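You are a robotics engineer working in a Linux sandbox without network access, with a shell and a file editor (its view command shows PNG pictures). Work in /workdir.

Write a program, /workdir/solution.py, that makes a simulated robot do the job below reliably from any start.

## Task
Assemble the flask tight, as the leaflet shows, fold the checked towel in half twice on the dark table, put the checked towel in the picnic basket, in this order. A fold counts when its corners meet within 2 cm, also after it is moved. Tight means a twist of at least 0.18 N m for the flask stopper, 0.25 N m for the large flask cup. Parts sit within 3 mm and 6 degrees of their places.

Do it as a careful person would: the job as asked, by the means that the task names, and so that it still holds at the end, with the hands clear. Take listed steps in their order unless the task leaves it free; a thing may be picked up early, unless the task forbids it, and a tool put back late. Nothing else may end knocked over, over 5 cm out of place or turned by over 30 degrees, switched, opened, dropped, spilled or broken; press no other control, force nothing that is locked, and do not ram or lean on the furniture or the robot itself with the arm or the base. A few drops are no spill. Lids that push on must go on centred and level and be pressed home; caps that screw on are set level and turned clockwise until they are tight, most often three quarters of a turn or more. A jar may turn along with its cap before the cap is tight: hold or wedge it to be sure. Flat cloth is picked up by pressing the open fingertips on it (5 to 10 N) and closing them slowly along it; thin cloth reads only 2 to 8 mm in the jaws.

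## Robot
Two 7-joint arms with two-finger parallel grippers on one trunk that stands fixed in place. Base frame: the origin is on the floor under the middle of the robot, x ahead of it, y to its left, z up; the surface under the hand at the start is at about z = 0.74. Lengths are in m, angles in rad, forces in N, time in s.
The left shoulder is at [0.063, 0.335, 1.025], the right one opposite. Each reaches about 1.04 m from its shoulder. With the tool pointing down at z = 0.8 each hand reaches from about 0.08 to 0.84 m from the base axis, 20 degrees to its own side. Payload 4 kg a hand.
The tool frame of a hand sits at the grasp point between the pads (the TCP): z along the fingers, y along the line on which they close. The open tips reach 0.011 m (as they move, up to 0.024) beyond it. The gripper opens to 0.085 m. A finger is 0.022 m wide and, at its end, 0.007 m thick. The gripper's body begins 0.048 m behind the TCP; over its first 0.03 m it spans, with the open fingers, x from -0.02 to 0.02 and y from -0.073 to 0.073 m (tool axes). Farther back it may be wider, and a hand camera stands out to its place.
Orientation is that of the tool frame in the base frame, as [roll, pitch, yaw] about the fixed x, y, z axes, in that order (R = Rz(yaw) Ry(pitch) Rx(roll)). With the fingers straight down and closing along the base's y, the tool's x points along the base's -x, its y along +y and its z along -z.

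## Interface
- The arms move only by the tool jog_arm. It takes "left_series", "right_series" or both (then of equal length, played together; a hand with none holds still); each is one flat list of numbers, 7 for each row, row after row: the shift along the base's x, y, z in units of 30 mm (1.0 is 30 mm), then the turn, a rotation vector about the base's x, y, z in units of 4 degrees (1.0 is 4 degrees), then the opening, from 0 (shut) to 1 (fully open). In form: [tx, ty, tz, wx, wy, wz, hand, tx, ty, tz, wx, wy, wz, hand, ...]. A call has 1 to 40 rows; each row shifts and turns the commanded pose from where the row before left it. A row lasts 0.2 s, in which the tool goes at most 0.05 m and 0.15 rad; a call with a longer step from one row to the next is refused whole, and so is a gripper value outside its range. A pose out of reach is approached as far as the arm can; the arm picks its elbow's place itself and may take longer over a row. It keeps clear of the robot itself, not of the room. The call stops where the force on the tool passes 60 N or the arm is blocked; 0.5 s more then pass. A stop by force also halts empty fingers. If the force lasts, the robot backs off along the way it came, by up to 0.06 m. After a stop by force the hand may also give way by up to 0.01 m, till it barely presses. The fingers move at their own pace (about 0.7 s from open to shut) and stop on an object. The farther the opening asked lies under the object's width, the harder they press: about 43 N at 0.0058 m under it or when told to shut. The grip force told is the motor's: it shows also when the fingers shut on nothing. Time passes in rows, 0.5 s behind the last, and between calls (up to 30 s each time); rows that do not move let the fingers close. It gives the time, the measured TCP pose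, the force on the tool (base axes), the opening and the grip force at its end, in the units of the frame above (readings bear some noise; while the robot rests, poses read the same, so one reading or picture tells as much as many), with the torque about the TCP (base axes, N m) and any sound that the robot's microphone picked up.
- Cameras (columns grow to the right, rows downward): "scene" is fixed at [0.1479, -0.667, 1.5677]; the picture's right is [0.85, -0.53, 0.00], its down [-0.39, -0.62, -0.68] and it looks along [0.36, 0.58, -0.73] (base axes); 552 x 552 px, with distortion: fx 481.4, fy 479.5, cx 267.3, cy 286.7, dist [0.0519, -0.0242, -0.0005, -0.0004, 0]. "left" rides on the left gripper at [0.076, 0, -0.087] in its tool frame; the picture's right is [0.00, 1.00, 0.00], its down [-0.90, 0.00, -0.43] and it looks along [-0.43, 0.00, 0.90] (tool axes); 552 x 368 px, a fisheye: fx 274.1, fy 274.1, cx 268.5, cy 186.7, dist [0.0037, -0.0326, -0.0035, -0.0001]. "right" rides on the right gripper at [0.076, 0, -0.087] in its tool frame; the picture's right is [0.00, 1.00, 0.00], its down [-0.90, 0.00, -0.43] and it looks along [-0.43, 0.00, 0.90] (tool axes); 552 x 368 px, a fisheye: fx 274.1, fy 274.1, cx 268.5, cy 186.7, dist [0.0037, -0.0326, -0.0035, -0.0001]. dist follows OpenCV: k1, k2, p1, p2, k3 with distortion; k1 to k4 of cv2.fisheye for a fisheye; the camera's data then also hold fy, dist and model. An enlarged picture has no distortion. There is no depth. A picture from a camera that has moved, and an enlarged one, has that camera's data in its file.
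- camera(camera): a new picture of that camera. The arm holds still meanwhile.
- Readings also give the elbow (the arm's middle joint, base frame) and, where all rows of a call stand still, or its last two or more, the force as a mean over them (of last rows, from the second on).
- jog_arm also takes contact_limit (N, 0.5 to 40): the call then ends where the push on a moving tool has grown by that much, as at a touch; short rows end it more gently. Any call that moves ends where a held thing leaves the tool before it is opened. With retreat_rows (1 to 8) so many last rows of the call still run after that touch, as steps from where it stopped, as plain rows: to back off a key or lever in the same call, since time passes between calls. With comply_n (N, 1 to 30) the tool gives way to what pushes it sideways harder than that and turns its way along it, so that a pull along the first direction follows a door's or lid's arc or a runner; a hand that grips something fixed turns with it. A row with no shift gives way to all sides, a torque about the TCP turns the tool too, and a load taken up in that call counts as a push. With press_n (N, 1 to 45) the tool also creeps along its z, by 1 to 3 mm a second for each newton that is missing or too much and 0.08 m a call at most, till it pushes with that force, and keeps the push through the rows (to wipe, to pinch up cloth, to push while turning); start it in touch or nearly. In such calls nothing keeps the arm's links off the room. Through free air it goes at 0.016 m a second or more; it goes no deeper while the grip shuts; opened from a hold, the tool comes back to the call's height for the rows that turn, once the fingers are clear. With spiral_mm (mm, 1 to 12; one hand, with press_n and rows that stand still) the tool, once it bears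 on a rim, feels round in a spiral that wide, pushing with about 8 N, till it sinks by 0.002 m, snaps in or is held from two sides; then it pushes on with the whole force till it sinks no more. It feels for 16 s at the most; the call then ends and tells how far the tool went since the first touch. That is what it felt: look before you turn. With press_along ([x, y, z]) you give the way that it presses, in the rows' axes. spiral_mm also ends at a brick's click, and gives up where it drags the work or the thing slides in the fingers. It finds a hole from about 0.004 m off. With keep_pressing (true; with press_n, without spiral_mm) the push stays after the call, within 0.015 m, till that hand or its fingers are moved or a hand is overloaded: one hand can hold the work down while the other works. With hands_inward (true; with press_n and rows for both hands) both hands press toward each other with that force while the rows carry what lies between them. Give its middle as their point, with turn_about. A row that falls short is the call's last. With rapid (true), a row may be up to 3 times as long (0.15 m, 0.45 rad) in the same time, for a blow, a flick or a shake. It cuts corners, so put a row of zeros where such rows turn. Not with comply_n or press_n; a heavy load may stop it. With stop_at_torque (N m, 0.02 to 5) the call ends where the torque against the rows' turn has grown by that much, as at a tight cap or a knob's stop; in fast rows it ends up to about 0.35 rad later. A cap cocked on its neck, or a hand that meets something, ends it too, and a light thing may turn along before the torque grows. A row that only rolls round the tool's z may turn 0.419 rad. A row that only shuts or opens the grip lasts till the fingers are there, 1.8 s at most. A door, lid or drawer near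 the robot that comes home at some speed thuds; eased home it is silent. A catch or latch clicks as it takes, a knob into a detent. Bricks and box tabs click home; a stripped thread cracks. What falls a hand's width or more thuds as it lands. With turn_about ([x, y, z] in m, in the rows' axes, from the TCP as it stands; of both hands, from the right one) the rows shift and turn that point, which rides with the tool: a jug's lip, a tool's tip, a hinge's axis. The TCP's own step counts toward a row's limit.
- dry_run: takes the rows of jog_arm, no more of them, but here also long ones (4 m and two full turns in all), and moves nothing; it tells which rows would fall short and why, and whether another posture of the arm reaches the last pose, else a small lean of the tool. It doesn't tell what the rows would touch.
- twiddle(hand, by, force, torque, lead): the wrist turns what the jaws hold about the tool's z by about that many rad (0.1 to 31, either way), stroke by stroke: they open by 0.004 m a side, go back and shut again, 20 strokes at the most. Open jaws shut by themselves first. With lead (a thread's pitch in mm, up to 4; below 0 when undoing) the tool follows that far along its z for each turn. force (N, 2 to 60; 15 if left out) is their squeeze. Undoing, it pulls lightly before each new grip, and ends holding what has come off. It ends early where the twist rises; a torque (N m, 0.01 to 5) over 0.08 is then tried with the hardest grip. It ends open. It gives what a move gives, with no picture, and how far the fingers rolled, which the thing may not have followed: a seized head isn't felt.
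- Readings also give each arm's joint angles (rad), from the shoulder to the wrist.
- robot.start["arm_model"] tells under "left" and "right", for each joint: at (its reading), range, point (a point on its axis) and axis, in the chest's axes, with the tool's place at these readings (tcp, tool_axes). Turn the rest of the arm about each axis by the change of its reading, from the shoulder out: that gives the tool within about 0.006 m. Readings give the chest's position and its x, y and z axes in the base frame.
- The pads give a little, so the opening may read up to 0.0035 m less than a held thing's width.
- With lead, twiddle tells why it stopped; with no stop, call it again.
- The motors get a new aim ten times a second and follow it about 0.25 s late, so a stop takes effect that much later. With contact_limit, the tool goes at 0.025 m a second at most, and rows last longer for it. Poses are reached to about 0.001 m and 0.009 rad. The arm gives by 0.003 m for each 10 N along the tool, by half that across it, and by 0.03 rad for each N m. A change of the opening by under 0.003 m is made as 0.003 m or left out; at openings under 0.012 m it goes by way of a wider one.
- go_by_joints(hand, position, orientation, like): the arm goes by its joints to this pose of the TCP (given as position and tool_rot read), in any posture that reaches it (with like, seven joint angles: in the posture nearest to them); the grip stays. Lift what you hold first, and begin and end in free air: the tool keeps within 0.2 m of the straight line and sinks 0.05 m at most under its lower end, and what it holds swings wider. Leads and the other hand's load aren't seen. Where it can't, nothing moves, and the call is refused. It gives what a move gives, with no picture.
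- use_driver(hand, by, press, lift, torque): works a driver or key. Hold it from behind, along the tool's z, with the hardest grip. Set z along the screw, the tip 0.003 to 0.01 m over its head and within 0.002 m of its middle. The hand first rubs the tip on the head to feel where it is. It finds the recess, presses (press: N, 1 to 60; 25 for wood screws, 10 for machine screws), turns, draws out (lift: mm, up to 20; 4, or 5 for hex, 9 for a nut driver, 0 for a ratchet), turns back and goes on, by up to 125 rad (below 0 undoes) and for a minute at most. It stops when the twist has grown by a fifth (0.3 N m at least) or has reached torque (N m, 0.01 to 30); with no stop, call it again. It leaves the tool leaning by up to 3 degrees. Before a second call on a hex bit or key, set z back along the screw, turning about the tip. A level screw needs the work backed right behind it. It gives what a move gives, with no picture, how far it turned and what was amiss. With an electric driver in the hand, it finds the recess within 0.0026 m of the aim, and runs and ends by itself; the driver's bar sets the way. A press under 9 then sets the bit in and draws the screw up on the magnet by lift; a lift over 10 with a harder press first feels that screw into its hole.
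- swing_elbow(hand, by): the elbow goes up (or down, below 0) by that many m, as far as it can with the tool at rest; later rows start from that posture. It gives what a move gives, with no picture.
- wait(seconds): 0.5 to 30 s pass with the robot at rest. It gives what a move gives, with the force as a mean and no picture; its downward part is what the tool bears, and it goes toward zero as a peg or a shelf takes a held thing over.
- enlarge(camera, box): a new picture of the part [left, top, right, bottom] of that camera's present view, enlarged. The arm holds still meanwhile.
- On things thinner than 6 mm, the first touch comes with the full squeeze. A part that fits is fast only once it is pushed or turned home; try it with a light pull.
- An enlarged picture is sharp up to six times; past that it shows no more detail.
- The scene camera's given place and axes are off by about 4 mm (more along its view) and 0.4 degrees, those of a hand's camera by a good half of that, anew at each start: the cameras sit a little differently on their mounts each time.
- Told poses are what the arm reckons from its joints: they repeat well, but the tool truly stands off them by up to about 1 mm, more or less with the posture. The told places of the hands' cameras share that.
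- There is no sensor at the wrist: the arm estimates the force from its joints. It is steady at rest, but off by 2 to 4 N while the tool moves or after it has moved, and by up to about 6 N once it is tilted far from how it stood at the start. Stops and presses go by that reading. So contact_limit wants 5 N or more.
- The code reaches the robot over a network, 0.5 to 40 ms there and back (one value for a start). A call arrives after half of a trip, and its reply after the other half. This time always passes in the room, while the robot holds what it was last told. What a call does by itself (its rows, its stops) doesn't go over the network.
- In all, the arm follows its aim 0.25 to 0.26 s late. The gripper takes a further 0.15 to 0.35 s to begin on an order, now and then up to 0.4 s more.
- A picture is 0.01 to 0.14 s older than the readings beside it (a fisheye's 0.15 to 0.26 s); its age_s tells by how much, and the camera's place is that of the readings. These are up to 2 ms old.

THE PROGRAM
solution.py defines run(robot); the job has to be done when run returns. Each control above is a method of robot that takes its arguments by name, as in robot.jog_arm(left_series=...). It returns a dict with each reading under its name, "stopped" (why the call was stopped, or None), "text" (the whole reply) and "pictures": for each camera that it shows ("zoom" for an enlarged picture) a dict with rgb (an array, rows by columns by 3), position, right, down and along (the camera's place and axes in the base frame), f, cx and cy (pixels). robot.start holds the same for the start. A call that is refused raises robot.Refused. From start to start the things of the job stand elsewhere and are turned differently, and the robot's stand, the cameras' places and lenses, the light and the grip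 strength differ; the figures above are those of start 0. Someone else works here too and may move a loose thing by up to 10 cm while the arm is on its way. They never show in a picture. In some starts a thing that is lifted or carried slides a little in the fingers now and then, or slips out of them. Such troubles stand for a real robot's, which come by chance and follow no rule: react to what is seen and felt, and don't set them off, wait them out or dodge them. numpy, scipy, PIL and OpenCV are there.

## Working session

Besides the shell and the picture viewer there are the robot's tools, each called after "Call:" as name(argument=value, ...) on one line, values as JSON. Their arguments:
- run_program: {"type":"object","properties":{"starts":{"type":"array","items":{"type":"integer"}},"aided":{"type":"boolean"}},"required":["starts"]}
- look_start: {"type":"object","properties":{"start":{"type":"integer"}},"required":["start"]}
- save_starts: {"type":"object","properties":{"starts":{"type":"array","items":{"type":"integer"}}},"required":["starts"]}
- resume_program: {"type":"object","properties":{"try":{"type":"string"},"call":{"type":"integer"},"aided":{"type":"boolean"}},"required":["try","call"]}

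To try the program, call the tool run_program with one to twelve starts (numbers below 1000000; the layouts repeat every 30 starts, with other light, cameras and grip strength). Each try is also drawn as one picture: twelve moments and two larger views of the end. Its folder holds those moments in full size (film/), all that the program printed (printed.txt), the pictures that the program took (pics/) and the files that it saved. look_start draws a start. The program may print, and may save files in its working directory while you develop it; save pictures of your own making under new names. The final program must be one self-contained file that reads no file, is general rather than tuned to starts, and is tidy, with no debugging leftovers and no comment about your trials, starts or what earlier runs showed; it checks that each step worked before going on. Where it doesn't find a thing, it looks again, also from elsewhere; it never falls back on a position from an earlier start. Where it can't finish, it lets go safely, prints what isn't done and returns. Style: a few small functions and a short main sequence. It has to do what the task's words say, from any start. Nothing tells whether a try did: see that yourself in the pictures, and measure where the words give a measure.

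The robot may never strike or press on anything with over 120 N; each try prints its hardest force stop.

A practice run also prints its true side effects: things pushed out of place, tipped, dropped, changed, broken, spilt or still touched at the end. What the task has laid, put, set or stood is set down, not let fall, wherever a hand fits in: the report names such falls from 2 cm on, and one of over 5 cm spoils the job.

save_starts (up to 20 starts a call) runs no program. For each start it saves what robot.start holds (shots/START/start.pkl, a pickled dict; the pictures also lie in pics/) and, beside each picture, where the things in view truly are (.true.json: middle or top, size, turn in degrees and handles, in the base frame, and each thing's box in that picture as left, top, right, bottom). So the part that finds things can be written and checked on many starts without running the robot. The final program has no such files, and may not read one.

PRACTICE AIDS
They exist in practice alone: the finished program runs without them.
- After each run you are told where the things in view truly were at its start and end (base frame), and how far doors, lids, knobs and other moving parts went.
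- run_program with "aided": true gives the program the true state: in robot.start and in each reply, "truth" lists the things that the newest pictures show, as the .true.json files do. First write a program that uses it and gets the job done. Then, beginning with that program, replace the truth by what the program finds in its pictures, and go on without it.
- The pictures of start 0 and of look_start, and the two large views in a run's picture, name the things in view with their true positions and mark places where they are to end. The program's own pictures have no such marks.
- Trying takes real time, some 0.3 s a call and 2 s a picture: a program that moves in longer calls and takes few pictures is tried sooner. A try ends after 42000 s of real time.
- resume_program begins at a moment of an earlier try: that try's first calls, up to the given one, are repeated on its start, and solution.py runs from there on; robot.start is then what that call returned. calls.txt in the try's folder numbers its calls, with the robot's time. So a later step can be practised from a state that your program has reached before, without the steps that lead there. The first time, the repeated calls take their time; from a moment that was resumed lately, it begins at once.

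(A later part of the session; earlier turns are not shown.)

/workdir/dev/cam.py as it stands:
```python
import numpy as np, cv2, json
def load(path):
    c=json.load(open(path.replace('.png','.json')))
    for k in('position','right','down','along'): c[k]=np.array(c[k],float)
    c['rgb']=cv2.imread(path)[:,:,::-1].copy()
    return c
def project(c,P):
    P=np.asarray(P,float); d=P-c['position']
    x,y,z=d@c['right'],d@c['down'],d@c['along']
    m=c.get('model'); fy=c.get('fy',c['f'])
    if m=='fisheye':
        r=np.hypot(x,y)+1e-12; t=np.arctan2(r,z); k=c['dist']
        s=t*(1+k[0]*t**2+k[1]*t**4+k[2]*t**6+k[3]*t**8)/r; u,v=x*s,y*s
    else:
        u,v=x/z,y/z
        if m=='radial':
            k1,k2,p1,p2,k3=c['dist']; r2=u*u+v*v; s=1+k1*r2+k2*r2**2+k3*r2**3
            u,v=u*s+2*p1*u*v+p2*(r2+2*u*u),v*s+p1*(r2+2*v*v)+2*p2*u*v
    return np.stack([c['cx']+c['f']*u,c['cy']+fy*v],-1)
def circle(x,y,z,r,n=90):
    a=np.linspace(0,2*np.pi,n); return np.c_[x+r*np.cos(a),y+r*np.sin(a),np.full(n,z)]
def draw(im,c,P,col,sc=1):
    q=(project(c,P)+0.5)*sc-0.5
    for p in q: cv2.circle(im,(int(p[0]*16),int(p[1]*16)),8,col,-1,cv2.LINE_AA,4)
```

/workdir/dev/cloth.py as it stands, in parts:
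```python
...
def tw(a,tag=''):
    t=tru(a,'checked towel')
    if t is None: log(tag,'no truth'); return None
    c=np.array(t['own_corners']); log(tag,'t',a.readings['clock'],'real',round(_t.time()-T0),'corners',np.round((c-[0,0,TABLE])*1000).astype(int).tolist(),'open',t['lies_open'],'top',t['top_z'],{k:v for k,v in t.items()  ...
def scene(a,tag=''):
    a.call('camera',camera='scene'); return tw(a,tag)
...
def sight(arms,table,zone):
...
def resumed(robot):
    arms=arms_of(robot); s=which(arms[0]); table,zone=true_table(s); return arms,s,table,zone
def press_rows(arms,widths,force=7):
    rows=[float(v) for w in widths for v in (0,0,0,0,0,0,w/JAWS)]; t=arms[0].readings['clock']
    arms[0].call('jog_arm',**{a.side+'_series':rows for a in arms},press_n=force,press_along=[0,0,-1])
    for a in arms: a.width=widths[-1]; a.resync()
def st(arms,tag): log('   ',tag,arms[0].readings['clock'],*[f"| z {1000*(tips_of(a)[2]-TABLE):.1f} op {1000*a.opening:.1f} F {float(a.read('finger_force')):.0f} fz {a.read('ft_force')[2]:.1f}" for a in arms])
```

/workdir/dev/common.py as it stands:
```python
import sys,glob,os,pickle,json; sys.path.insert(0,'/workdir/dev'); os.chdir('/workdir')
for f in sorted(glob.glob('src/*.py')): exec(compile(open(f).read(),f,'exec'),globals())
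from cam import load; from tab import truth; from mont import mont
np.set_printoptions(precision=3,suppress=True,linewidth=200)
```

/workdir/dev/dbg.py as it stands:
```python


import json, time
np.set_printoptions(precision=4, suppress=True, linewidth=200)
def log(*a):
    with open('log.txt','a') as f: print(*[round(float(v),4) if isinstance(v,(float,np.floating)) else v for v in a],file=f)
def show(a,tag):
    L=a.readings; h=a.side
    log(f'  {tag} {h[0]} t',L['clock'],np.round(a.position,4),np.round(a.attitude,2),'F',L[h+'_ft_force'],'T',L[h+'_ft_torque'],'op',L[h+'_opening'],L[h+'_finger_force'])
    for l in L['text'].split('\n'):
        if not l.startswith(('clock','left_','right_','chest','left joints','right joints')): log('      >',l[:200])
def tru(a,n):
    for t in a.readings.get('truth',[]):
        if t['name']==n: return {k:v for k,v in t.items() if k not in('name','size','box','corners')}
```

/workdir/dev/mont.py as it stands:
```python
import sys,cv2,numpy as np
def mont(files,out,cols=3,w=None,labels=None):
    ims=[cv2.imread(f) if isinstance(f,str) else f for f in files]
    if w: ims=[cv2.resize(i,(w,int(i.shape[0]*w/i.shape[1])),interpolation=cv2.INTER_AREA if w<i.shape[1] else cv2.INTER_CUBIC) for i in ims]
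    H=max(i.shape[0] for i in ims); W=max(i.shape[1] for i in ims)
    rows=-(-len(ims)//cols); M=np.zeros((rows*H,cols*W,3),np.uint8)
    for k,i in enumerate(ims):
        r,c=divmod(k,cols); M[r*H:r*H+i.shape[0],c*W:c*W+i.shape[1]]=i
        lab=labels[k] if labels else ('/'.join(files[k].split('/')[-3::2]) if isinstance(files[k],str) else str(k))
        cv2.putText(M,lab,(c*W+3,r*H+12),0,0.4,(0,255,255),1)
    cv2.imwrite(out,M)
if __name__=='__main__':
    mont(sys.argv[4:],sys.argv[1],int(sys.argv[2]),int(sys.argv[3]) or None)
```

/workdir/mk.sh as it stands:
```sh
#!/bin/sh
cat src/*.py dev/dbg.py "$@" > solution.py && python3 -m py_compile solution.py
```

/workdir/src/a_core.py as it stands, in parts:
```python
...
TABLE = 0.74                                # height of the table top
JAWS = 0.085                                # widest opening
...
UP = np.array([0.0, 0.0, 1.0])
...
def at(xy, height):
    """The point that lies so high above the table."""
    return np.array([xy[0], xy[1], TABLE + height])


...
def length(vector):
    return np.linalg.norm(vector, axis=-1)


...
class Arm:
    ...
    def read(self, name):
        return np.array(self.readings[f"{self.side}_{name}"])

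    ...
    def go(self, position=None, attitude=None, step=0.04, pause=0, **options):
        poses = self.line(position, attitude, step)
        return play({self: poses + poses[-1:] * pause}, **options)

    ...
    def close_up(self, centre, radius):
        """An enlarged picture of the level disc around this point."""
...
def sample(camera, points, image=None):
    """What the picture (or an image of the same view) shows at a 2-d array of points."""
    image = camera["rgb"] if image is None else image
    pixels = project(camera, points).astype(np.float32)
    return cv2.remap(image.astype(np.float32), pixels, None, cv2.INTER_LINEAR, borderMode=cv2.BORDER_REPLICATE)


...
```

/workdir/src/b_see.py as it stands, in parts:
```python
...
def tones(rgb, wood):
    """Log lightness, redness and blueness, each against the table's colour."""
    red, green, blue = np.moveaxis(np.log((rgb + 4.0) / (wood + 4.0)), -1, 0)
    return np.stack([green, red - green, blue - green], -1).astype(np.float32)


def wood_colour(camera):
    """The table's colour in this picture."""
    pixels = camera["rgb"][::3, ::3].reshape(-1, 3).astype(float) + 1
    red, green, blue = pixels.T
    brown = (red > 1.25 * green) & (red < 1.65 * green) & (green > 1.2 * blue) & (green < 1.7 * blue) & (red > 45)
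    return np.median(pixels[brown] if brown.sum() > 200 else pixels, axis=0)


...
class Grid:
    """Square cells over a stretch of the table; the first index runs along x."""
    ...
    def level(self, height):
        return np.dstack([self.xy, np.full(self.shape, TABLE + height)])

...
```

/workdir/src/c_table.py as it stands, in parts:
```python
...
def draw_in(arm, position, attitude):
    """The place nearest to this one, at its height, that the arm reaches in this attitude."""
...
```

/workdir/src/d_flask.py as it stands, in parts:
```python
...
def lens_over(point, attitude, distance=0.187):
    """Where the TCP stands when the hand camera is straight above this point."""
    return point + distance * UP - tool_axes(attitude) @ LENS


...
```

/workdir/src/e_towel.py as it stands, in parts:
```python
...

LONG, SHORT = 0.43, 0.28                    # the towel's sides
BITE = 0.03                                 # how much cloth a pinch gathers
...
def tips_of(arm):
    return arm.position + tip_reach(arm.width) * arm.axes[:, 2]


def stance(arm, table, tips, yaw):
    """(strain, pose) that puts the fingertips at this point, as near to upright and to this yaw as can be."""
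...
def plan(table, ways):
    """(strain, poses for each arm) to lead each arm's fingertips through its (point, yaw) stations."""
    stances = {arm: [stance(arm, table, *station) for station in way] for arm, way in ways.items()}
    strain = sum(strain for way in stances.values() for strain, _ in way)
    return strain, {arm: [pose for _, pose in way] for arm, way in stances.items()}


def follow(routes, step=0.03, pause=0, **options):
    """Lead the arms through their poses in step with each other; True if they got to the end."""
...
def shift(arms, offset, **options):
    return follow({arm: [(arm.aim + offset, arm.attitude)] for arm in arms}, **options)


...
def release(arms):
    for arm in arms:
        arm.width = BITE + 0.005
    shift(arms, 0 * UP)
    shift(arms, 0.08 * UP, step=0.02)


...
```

View /workdir/pics/m.png

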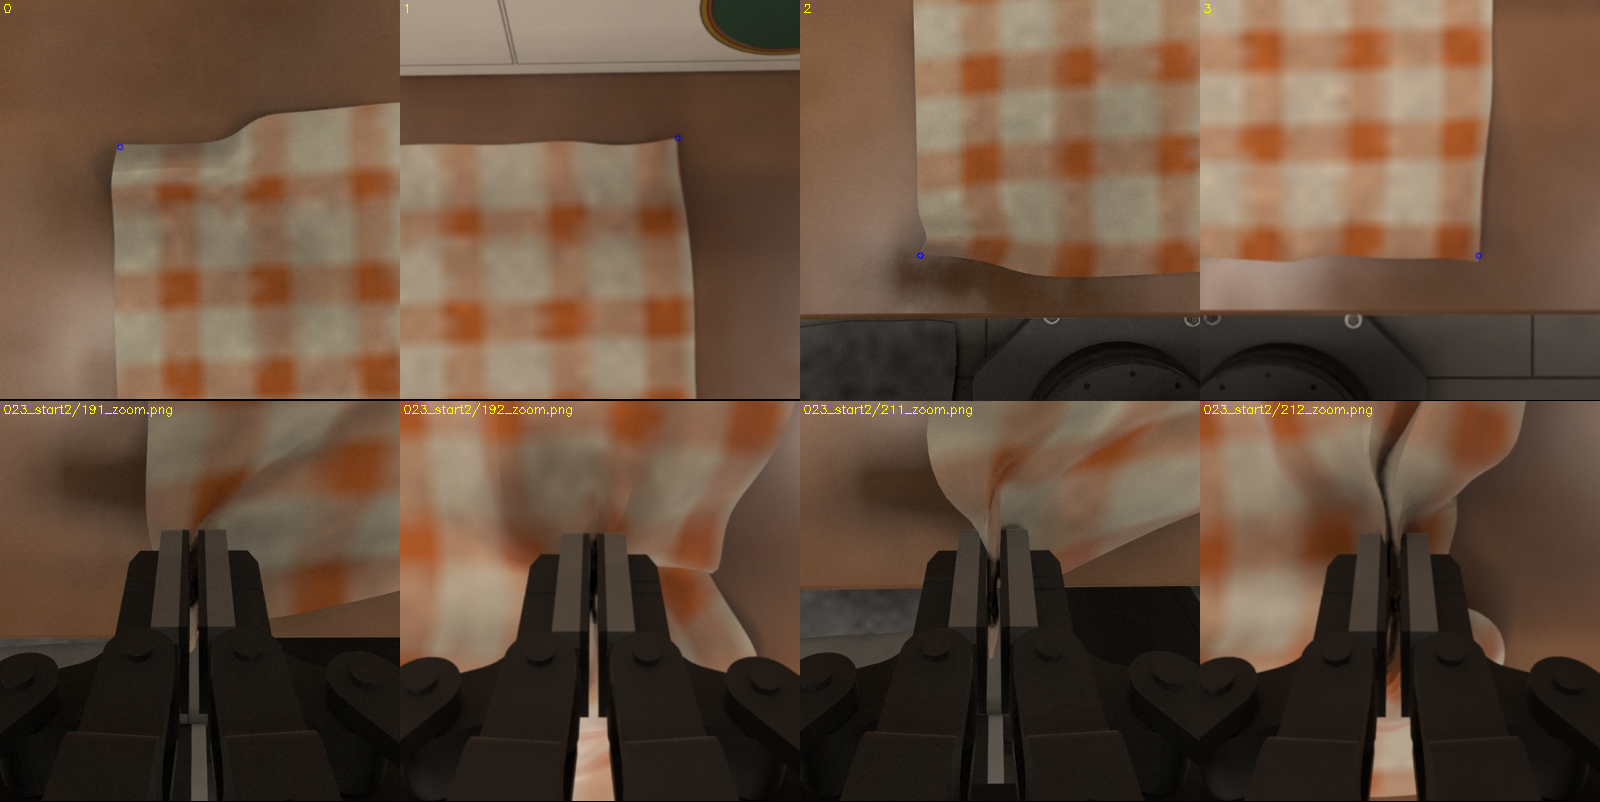

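```bash
cd /workdir && cat > dev/t11.py <<'E'
exec(open('dev/common.py').read())
views,c,front,near,y0=pickle.load(open('runs/022_start2/sight3.pkl','rb'))
g=Grid((0.31,-0.25),(0.70,0.26),0.0005); P=g.level(0.002)
im=np.where((g.xy[...,1]>0)[...,None],sample(views[0],P),sample(views[1],P))
t=tones(cv2.GaussianBlur(im,(0,0),6),wood_colour(views[0])); o=t[...,1]-t[...,2]
pk=np.argwhere((o==ndimage.maximum_filter(o,41))&(o>0.25)); d=g.xy[tuple(pk.T)]
print(len(d)); 
for row in np.array_split(d[np.argsort(d[:,0]+0.0*d[:,1])],8): print((row[np.argsort(row[:,1])]*1000).astype(int).tolist())
im=im.astype(np.uint8)[::-1,::-1,::-1].copy()
for p in c: q=np.array(g.shape)-1-(p[:2]-g.low)/g.pitch; cv2.circle(im,(int(q[1]),int(q[0])),3,(255,0,0),1)
cv2.imwrite('pics/m.png',im)
E
python3 dev/t11.py
```

```text
87
[[351, -194], [352, -157], [351, -118], [352, -79], [352, -41], [352, 0], [351, 39], [350, 77], [347, 114], [347, 153], [385, 192]]
[[393, -197], [391, -159], [391, -119], [391, -78], [391, -40], [392, -1], [392, 37], [391, 75], [389, 115], [387, 153], [421, 192]]
[[429, -198], [428, -158], [428, -119], [428, -81], [428, -43], [428, -2], [429, 37], [427, 75], [426, 114], [424, 153], [459, 193]]
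[[468, -198], [467, -158], [465, -119], [464, -80], [465, -42], [466, -3], [467, 37], [467, 76], [464, 114], [460, 154], [500, 194]]
[[509, -197], [508, -157], [506, -117], [505, -78], [505, -40], [506, -1], [507, 40], [506, 77], [504, 116], [502, 155], [540, 194]]
[[549, -195], [547, -157], [546, -116], [545, -77], [544, -39], [546, 0], [545, 40], [544, 78], [542, 117], [540, 158], [578, 159]]
[[587, -195], [585, -155], [585, -116], [583, -77], [583, -38], [583, 1], [582, 42], [581, 81], [579, 119], [617, 161], [579, 196]]
[[626, -192], [625, -155], [625, -115], [624, -75], [624, -36], [623, 4], [623, 44], [621, 82], [620, 121], [618, 199]]
```

View /workdir/pics/m.png

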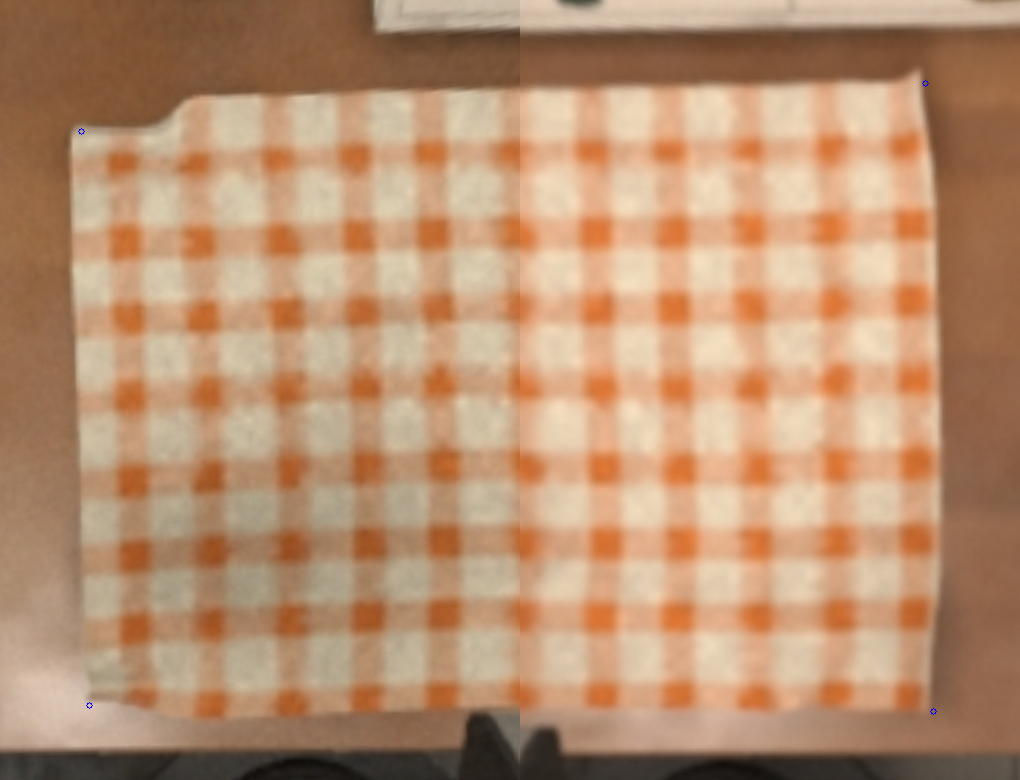

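```bash
cd /workdir
sed -i 's/LONG, SHORT = 0.43, 0.28  /LONG, SHORT = 0.43, 0.313 /' src/e_towel.py
cat >> dev/cloth.py <<'E'
def pinch2(table,grips,bite=0.035,force=7,stepw=0.007):
    arms=list(grips)
    poses={a:stance(a,table,at(xy,0.002),yaw)[1] for a,(xy,yaw) in grips.items()}
    for a in arms: a.width=bite
    follow({a:[(p+0.08*UP,att),(p+0.006*UP,att)] for a,(p,att) in poses.items()},step=0.04)
    n=int(round(bite/stepw))
    press_rows(arms,[bite]*4+list(np.linspace(bite,0,n+1)[1:])+[0,0],force); st(arms,'closed')
    shift(arms,0.003*UP,pause=1); shift(arms,0.015*UP); st(arms,'lifted')
def arc(table,arms,ends,turns,hend=0.004,top=0.65):
    ways={}
    for a,e,turn in zip(arms,ends,turns):
        p=tips_of(a)[:2]; r=length(e-p)/2
        ways[a]=[(at(p+(e-p)*f,h),a.attitude[0]+turn*k) for f,h,k in ((0.22,0.7*top*r,0.1),(0.5,top*r,0.5),(0.78,0.55*top*r,0.9),(0.94,0.018,1),(1,hend,1))]
    strain,routes=plan(table,ways); log('arc strain',strain,[np.round(r[-1][1],2) for r in routes.values()]); follow(routes,step=0.025); st(arms,'down')
def zoom(a,table,xy,name,r=0.09):
    p=at(xy,0); att=np.array([0,0.35,0]); a.width=JAWS; a.go(draw_in(a,lens_over(p,att,0.27),att),att,pause=3); v=a.close_up(p,r); c=tw(a,name)
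    g=Grid(p[:2]-0.08,p[:2]+0.08,0.0005); im=sample(v,g.level(0.004)).astype(np.uint8)[::-1,::-1,::-1].copy()
    for k,p in enumerate(c):
        p=v['position']+(p-v['position'])*(TABLE+0.004-v['position'][2])/(p[2]-v['position'][2])
        q=np.array(g.shape)-1-(p[:2]-g.low)/g.pitch; cv2.circle(im,(int(q[1]),int(q[0])),3,(255,0,0),1); cv2.putText(im,str(k),(int(q[1])+5,int(q[0])),0,0.4,(255,0,0),1)
    cv2.imwrite(name+'.png',im)
E
cat > dev/x8.py <<'E'
def run(robot):
    arms,s,table,zone=resumed(robot); L,R=arms; c=scene(L)[:,:2]
    far,near=np.array([0.657,0.222]),np.array([0.344,0.218])
    q=np.pi/4
    ins,yaws,turns={1:((0.016,0.016),(-q,q),(2*q,-2*q)),2:((0.016,0.016),(-q,q),(0,0)),3:((0.026,0.008),(-2*q,2*q),(0,0)),4:((0.012,0.022),(0,0),(0,0))}[VAR]
    log('VAR',VAR,ins)
    pinch2(table,{L:(c[2]+[-ins[0],ins[1]],yaws[0]),R:(c[1]+[ins[0],ins[1]],yaws[1])}); scene(L,'pinched')
    arc(table,arms,[far+[-ins[0],-ins[1]],near+[ins[0],-ins[1]]],turns); scene(L,'down'); log([tips_of(a) for a in arms])
    release(arms); scene(L,'released'); log('targets',far,near)
    R.go(at([0.4,-0.2],0.25),(0,0.2,0)); zoom(L,table,far-0.02,'z0'); zoom(L,table,near+[0.03,-0.02],'z1'); sight(arms,table,zone)
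E
echo VAR=1 > dev/var.py; ./mk.sh dev/layouts.py dev/cloth.py dev/var.py dev/x8.py
```

```text
(no output)
```

Call:
resume_program(try="022_start2", call=140, aided=true)

```text
start 2: the program ran to its end; ended at 307 s after 22 calls; force stops 0; side effects: none; picture: runs/024_start2/film.png
truly, at the start (base frame, m): tea flask middle [0.514, 0.281, 0.821], turned 170.0 degrees; cork sleeve middle [0.651, 0.192, 0.77], turned -117.0 degrees; grip band middle [0.392, 0.292, 0.749], turned -10.0 degrees; shoulder ring middle [0.513, 0.378, 0.745], turned 99.0 degrees; leaf infuser middle [0.707, 0.432, 0.765], turned 135.0 degrees; stopper seal middle [0.559, 0.093, 0.746], turned -3.0 degrees; small flask cup middle [0.542, 0.171, 0.764], turned -117.0 degrees; flask stopper middle [0.611, 0.275, 0.751], turned -125.0 degrees; large flask cup middle [0.635, 0.383, 0.771], turned -4.0 degrees; checked towel middle [0.547, -0.132, 0.762], its own corners [[0.534, -0.098, 0.741], [0.655, -0.196, 0.772], [0.568, -0.145, 0.798], [0.458, -0.041, 0.741]], 23% lying open; dark table top [0.58, 0.41, 0.74], turned -90.0 degrees; picnic basket top [0.512, -0.433, 0.745], turned -93.0 degrees; flask leaflet middle [0.757, -0.14, 0.883], turned -89.0 degrees
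truly, at the end (base frame, m): tea flask middle [0.74, 0.37, 0.821], turned -130.0 degrees; cork sleeve middle [0.74, 0.15, 0.77], turned -49.0 degrees; grip band middle [0.759, 0.219, 0.749], turned -113.0 degrees; shoulder ring middle [0.75, 0.49, 0.745], turned 176.0 degrees; leaf infuser middle [0.707, 0.432, 0.765], turned 135.0 degrees; stopper seal middle [0.6, 0.489, 0.746], turned 108.0 degrees; small flask cup middle [0.641, 0.419, 0.764], turned -66.0 degrees; flask stopper middle [0.67, 0.49, 0.752], turned -14.0 degrees; large flask cup middle [0.759, 0.29, 0.771], turned 82.0 degrees; checked towel middle [0.511, 0.035, 0.743], its own corners [[0.344, 0.207, 0.741], [0.478, -0.168, 0.753], [0.684, 0.036, 0.755], [0.644, 0.208, 0.744]], 70% lying open; dark table top [0.58, 0.41, 0.74], turned -90.0 degrees; picnic basket top [0.512, -0.433, 0.745], turned -93.0 degrees; picnic basket middle [0.512, -0.433, 0.767], turned -93.0 degrees; flask leaflet middle [0.757, -0.14, 0.883], turned -89.0 degrees
```

```bash
cd /workdir; cut -c1-170 runs/024_start2/log.txt; python3 dev/mont.py pics/m.png 3 0 runs/024_start2/{z0,z1,sight0}.png
```

```text
 t 274.5 real 3 corners [[347, 215, 1], [344, -207, 14], [658, -203, 12], [634, 219, 4]] open 0.97 top 0.754 {}
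VAR 1 (0.016, 0.016)
    closed 287.3 | z 5.9 op 2.1 F 26 fz 7.4 | z 2.5 op 0.0 F 12 fz 8.5
    lifted 289.1 | z 17.0 op 2.1 F 26 fz -0.2 | z 16.6 op 0.0 F 12 fz 0.0
pinched t 289.1 real 55 corners [[344, 207, 1], [355, -222, 12], [659, -204, 23], [644, 208, 4]] open 0.94 top 0.763 {}
arc strain 0.0 [array([0.79, 0.1 , 0.  ]), array([-0.79,  0.1 ,  0.  ])]
    down 292.7 | z 122.6 op 2.1 F 26 fz -2.0 | z 120.0 op 0.0 F 12 fz -0.7
down t 292.7 real 70 corners [[344, 207, 1], [484, -163, 13], [668, 14, 121], [644, 208, 4]] open 0.68 top 0.872 {}
[array([0.6429, 0.013 , 0.8626]), array([ 0.3573, -0.0139,  0.86  ])]
released t 295.5 real 75 corners [[344, 207, 1], [478, -168, 13], [684, 36, 15], [644, 208, 4]] open 0.7 top 0.772 {}
targets [0.657 0.222] [0.344 0.218]
z0 t 300.1 real 78 corners [[344, 207, 1], [478, -168, 13], [684, 36, 15], [644, 208, 4]] open 0.7 top 0.772 {}
z1 t 302.8 real 81 corners [[344, 207, 1], [478, -168, 13], [684, 36, 15], [644, 208, 4]] open 0.7 top 0.772 {}
sight 0 t 306.9 real 85 corners [[344, 207, 1], [478, -168, 13], [684, 36, 15], [644, 208, 4]] open 0.7 top 0.772 {}
```

View /workdir/pics/m.png

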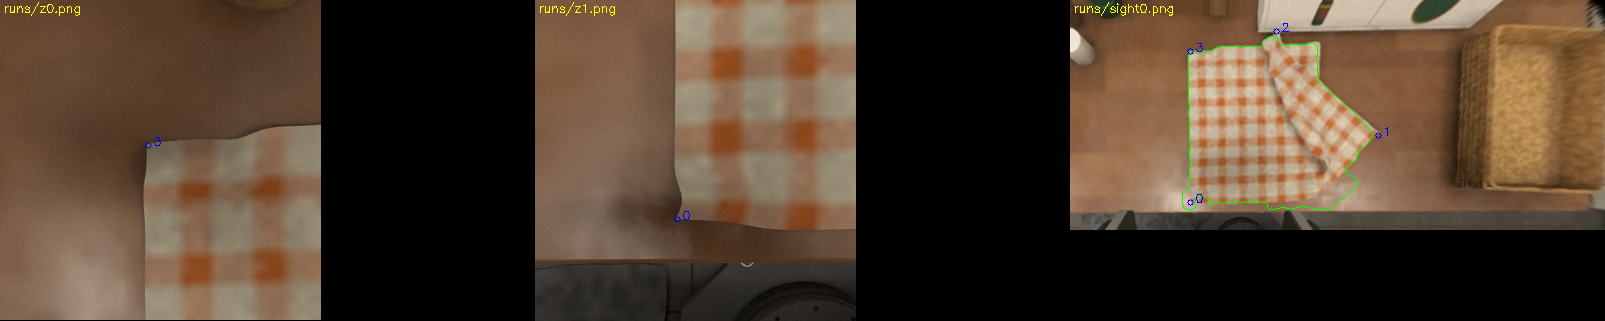

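```bash
cd /workdir && ls && wc -l src/*.py dev/*.py && cat src/a_core.py
```

```text
__pycache__
dev
mk.sh
pics
runs
shots
solution.py
src
start0
  244 src/a_core.py
  131 src/b_see.py
  158 src/c_table.py
  336 src/d_flask.py
  157 src/e_towel.py
   24 dev/cam.py
   95 dev/cloth.py
    4 dev/common.py
   14 dev/dbg.py
    1 dev/layouts.py
   31 dev/lib0.py
   13 dev/mont.py
   13 dev/t1.py
   12 dev/t10.py
   11 dev/t11.py
   14 dev/t2.py
   23 dev/t3.py
   28 dev/t4.py
   13 dev/t5.py
   12 dev/t6.py
   11 dev/t7.py
   19 dev/t8.py
   18 dev/t9.py
   17 dev/tab.py
    1 dev/var.py
   58 dev/x1.py
   10 dev/x2.py
   10 dev/x3.py
   10 dev/x4.py
    4 dev/x5.py
   27 dev/x6.py
   20 dev/x7.py
   10 dev/x8.py
 1549 total
"""Assemble the tea flask, fold the checked towel twice and lay it in the picnic basket."""
from collections import namedtuple

import cv2
import numpy as np
from scipy import ndimage, optimize
from scipy.spatial.transform import Rotation

TABLE = 0.74                                # height of the table top
JAWS = 0.085                                # widest opening
LENS = np.array([0.076, 0.0, -0.087])       # hand camera in the tool frame
PALM = 0.047                                # from the TCP back to the gripper's body
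UPPER, FORE = 0.421, 0.314                  # lengths of upper arm and forearm
UP = np.array([0.0, 0.0, 1.0])
FLIP = np.diag([1.0, -1.0, -1.0])


class Failure(Exception):
    """A step could not be done."""


class Mishap(Failure):
    """A step went wrong, but is worth another try."""


# ---------------------------------------------------------------- geometry

def at(xy, height):
    """The point that lies so high above the table."""
    return np.array([xy[0], xy[1], TABLE + height])


def heading(angle):
    return np.array([np.cos(angle), np.sin(angle)])


def bearing(vector):
    return np.arctan2(vector[1], vector[0])


def wrap(angle):
    return (angle + np.pi) % (2 * np.pi) - np.pi


def length(vector):
    return np.linalg.norm(vector, axis=-1)


def tool_axes(attitude):
    """Tool frame for (yaw, pitch, roll). At zero it points down with its camera on the +x side;
    pitch swings the fingertips toward the camera's side, roll swings them to the left of it."""
    yaw, pitch, roll = attitude
    return Rotation.from_euler("ZYX", [yaw, -pitch, roll]).as_matrix() @ FLIP


def tip_reach(width):
    """How far the fingertips stand beyond the TCP at this opening."""
    return np.sqrt(0.0575 ** 2 - (width / 2 - 0.0052) ** 2) - 0.0333


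# ---------------------------------------------------------------- arms

class Arm:
    """One arm with its gripper and camera; both arms share one dict of readings."""

    def __init__(self, robot, side, readings):
        self.robot, self.side, self.readings = robot, side, readings
        self.winding = -1 if side == "left" else 1
        self.shoulder = np.array([0.06, -0.33 * self.winding, 1.025])
        self.width = min(self.opening, JAWS)
        self.lens_error = np.zeros(3)
        self.load = self.wood = None
        self.lens = self.picture()
        self.lens_axes = {name: self.axes.T @ self.lens[name] for name in ("right", "down", "along")}
        self.resync()

    def read(self, name):
        return np.array(self.readings[f"{self.side}_{name}"])

    @property
    def position(self):
        return self.read("position")

    @property
    def axes(self):
        return Rotation.from_euler("xyz", self.read("tool_rot")).as_matrix()

    @property
    def opening(self):
        return float(self.read("opening"))

    def call(self, control, **arguments):
        reply = getattr(self.robot, control)(**arguments)
        self.readings.update(reply)
        return reply

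    def resync(self):
        """Take the measured pose as the commanded one, with the yaw wound as the last joint is."""
        yaw, pitch, roll = Rotation.from_matrix(self.axes @ FLIP).as_euler("ZYX")
        wrist = self.position - 0.31 * self.axes[:, 2]
        wound = bearing(wrist - self.read("elbow")) + self.winding * self.read("joint angles")[6]
        self.aim = self.position
        self.attitude = np.array([wound + wrap(yaw - wound), -pitch, roll])

    def posture(self, position, attitude, margin=0.0):
        """The joint angles for a pose with the elbow straight up, or None if it is too near or too far."""
        axes = tool_axes(attitude)
        span = position - 0.31 * axes[:, 2] - self.shoulder
        reach = length(span)
        if not 0.245 + margin < reach < 0.735 - margin:
            return None
        lean = np.arccos(span[2] / reach) - np.arccos((reach ** 2 + UPPER ** 2 - FORE ** 2) / (2 * UPPER * reach))
        bend = np.arccos((reach ** 2 - UPPER ** 2 - FORE ** 2) / (2 * UPPER * FORE))
        forearm = Rotation.from_euler("ZY", [bearing(span), lean + bend])
        roll, flex, spin = (forearm.inv() * Rotation.from_matrix(axes @ np.diag([-1, -1, 1]))).as_euler("ZYZ")
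        if abs(roll) > np.pi / 2:
            roll, flex, spin = wrap(roll + np.pi), -flex, wrap(spin + np.pi)
        return np.array([bearing(span) * self.winding, lean, 0, bend, -roll * self.winding, flex, -spin * self.winding])

    def reaches(self, position, attitude, margin=0.015):
        """Whether the arm gets to this pose with some play left in its joints."""
        joints = self.posture(position, attitude, margin)
        return joints is not None and abs(joints[5]) < 1.95 and abs(attitude[0] - joints[0] * self.winding) < 2.5

    def swing(self, position, attitude):
        """Go to a pose by the joints, ending with the elbow up."""
        self.call("go_by_joints", hand=self.side, position=[float(value) for value in position],
                  orientation=Rotation.from_matrix(tool_axes(attitude)).as_euler("xyz").tolist(),
                  like=self.posture(position, attitude).tolist())
        self.aim, self.attitude = np.array(position), np.array(attitude)

    def rows(self, poses):
        """Rows of jog_arm that lead through these (position, attitude) poses."""
        rows, here, axes = [], self.aim, tool_axes(self.attitude)
        for position, attitude in poses:
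            turned = tool_axes(attitude)
            turn = Rotation.from_matrix(turned @ axes.T).as_rotvec(degrees=True)
            rows += [*(position - here) / 0.03, *turn / 4, self.width / JAWS]
            here, axes = position, turned
        return [float(value) for value in rows]

    def line(self, position=None, attitude=None, step=0.04, count=None, start=None):
        """Evenly spaced poses from the present (or the given) pose to another."""
        here, held = start or (self.aim, self.attitude)
        position = here if position is None else np.asarray(position, float)
        attitude = held if attitude is None else np.asarray(attitude, float)
        count = count or int(max(length(position - here) / step, np.abs(attitude - held).sum() / 0.14)) + 1
        return [(here + (position - here) * k / count, held + (attitude - held) * k / count)
                for k in range(1, count + 1)]

    def go(self, position=None, attitude=None, step=0.04, pause=0, **options):
        poses = self.line(position, attitude, step)
        return play({self: poses + poses[-1:] * pause}, **options)

    def grip(self, width):
        self.width = float(np.clip(width, 0, JAWS))
        return self.go()

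    def settle(self, position, attitude):
        """Go to a pose and trim away what the joints' friction leaves over."""
        self.go(position, attitude, pause=1)
        for _ in range(4):
            miss = position - self.position
            lean = Rotation.from_matrix(tool_axes(attitude) @ self.axes.T).as_rotvec()
            if length(miss[:2]) < 0.0004 and length(lean[:2]) < 0.005:
                break
            row = [*0.7 * miss / 0.03, *0.5 * np.degrees(lean) / 4, self.width / JAWS]
            self.call("jog_arm", **{f"{self.side}_series": [float(value) for value in row]})

    def picture(self):
        return self.call("camera", camera=self.side)["pictures"][self.side]

    def close_up(self, centre, radius):
        """An enlarged picture of the level disc around this point."""
        camera = dict(self.lens, position=self.position + self.axes @ LENS,
                      **{name: self.axes @ axis for name, axis in self.lens_axes.items()})
        outline = project(camera, centre + radius * SPOKES)
        box = np.clip([outline.min(0), outline.max(0)], 0, camera["rgb"].shape[1::-1]).ravel()
        return self.call("enlarge", camera=self.side, box=[int(v) for v in box])["pictures"]["zoom"]


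def play(paths, **options):
    """Move one arm or both through their poses; True if all of them were reached."""
    count = max(map(len, paths.values()))
    paths = {arm: poses + poses[-1:] * (count - len(poses)) for arm, poses in paths.items()}
    for first in range(0, count, 40):
        part = {arm: poses[first:first + 40] for arm, poses in paths.items()}
        series = {f"{arm.side}_series": arm.rows(poses) for arm, poses in part.items()}
        reply = next(iter(paths)).call("jog_arm", **series, **options)
        arrived = not reply["stopped"] and "out of reach" not in reply["text"]
        for arm, poses in part.items():
            arm.aim, arm.attitude = poses[-1]
            if not arrived or "press_n" in options:
                arm.resync()
        if not arrived:
            return False
    return True


# ---------------------------------------------------------------- pictures

SPOKES = np.array([[*heading(angle), 0] for angle in np.linspace(0, 2 * np.pi, 72, endpoint=False)])


def project(camera, points):
    """Pixel (column, row) of base-frame points."""
    offset = np.asarray(points) - camera["position"]
    x, y, z = (offset @ camera[name] for name in ("right", "down", "along"))
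    if camera.get("model") == "fisheye":
        off_axis = np.hypot(x, y) + 1e-9
        angle = np.arctan2(off_axis, z)
        scale = angle * np.polyval([*camera["dist"][::-1], 1], angle ** 2) / off_axis
    else:
        scale = 1 / np.maximum(z, 1e-6)
    return np.stack([camera["cx"] + camera["f"] * x * scale,
                     camera["cy"] + camera.get("fy", camera["f"]) * y * scale], -1)


def sample(camera, points, image=None):
    """What the picture (or an image of the same view) shows at a 2-d array of points."""
    image = camera["rgb"] if image is None else image
    pixels = project(camera, points).astype(np.float32)
    return cv2.remap(image.astype(np.float32), pixels, None, cv2.INTER_LINEAR, borderMode=cv2.BORDER_REPLICATE)


def rim_contrast(camera, centre, radii):
    """For each radius, how strongly the colour changes across that circle, all the way round."""
    polar = np.sqrt(sample(camera, centre + SPOKES[:, None] * radii[:, None]))
    return length(np.gradient(cv2.GaussianBlur(polar, (7, 1), 1.3), axis=1).mean(0))


def fit_rims(camera, guess, rims, span=0.006):
    """Centre of the level concentric rims near the guess, and how clear they are."""
    def contrast(shift, pitch):
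        radii = np.arange(min(rims) - 0.0012, max(rims) + 0.0012, pitch)
        profile = rim_contrast(camera, guess + np.append(shift, 0) / 1000, radii)
        return sum(profile[np.abs(radii - rim) < 0.0007].max() for rim in rims)

    steps = np.arange(-span, span + 1e-6, 0.001) * 1000
    rough = max((np.array([x, y]) for x in steps for y in steps), key=lambda shift: contrast(shift, 0.0004))
    simplex = rough + [[0, 0], [0.5, 0], [0, 0.5]]
    best = optimize.minimize(lambda shift: -contrast(shift, 0.0001), rough, method="Nelder-Mead",
                             options={"initial_simplex": simplex, "xatol": 0.02, "fatol": 1e-3})
    return guess + np.append(best.x, 0) / 1000, -best.fun
```

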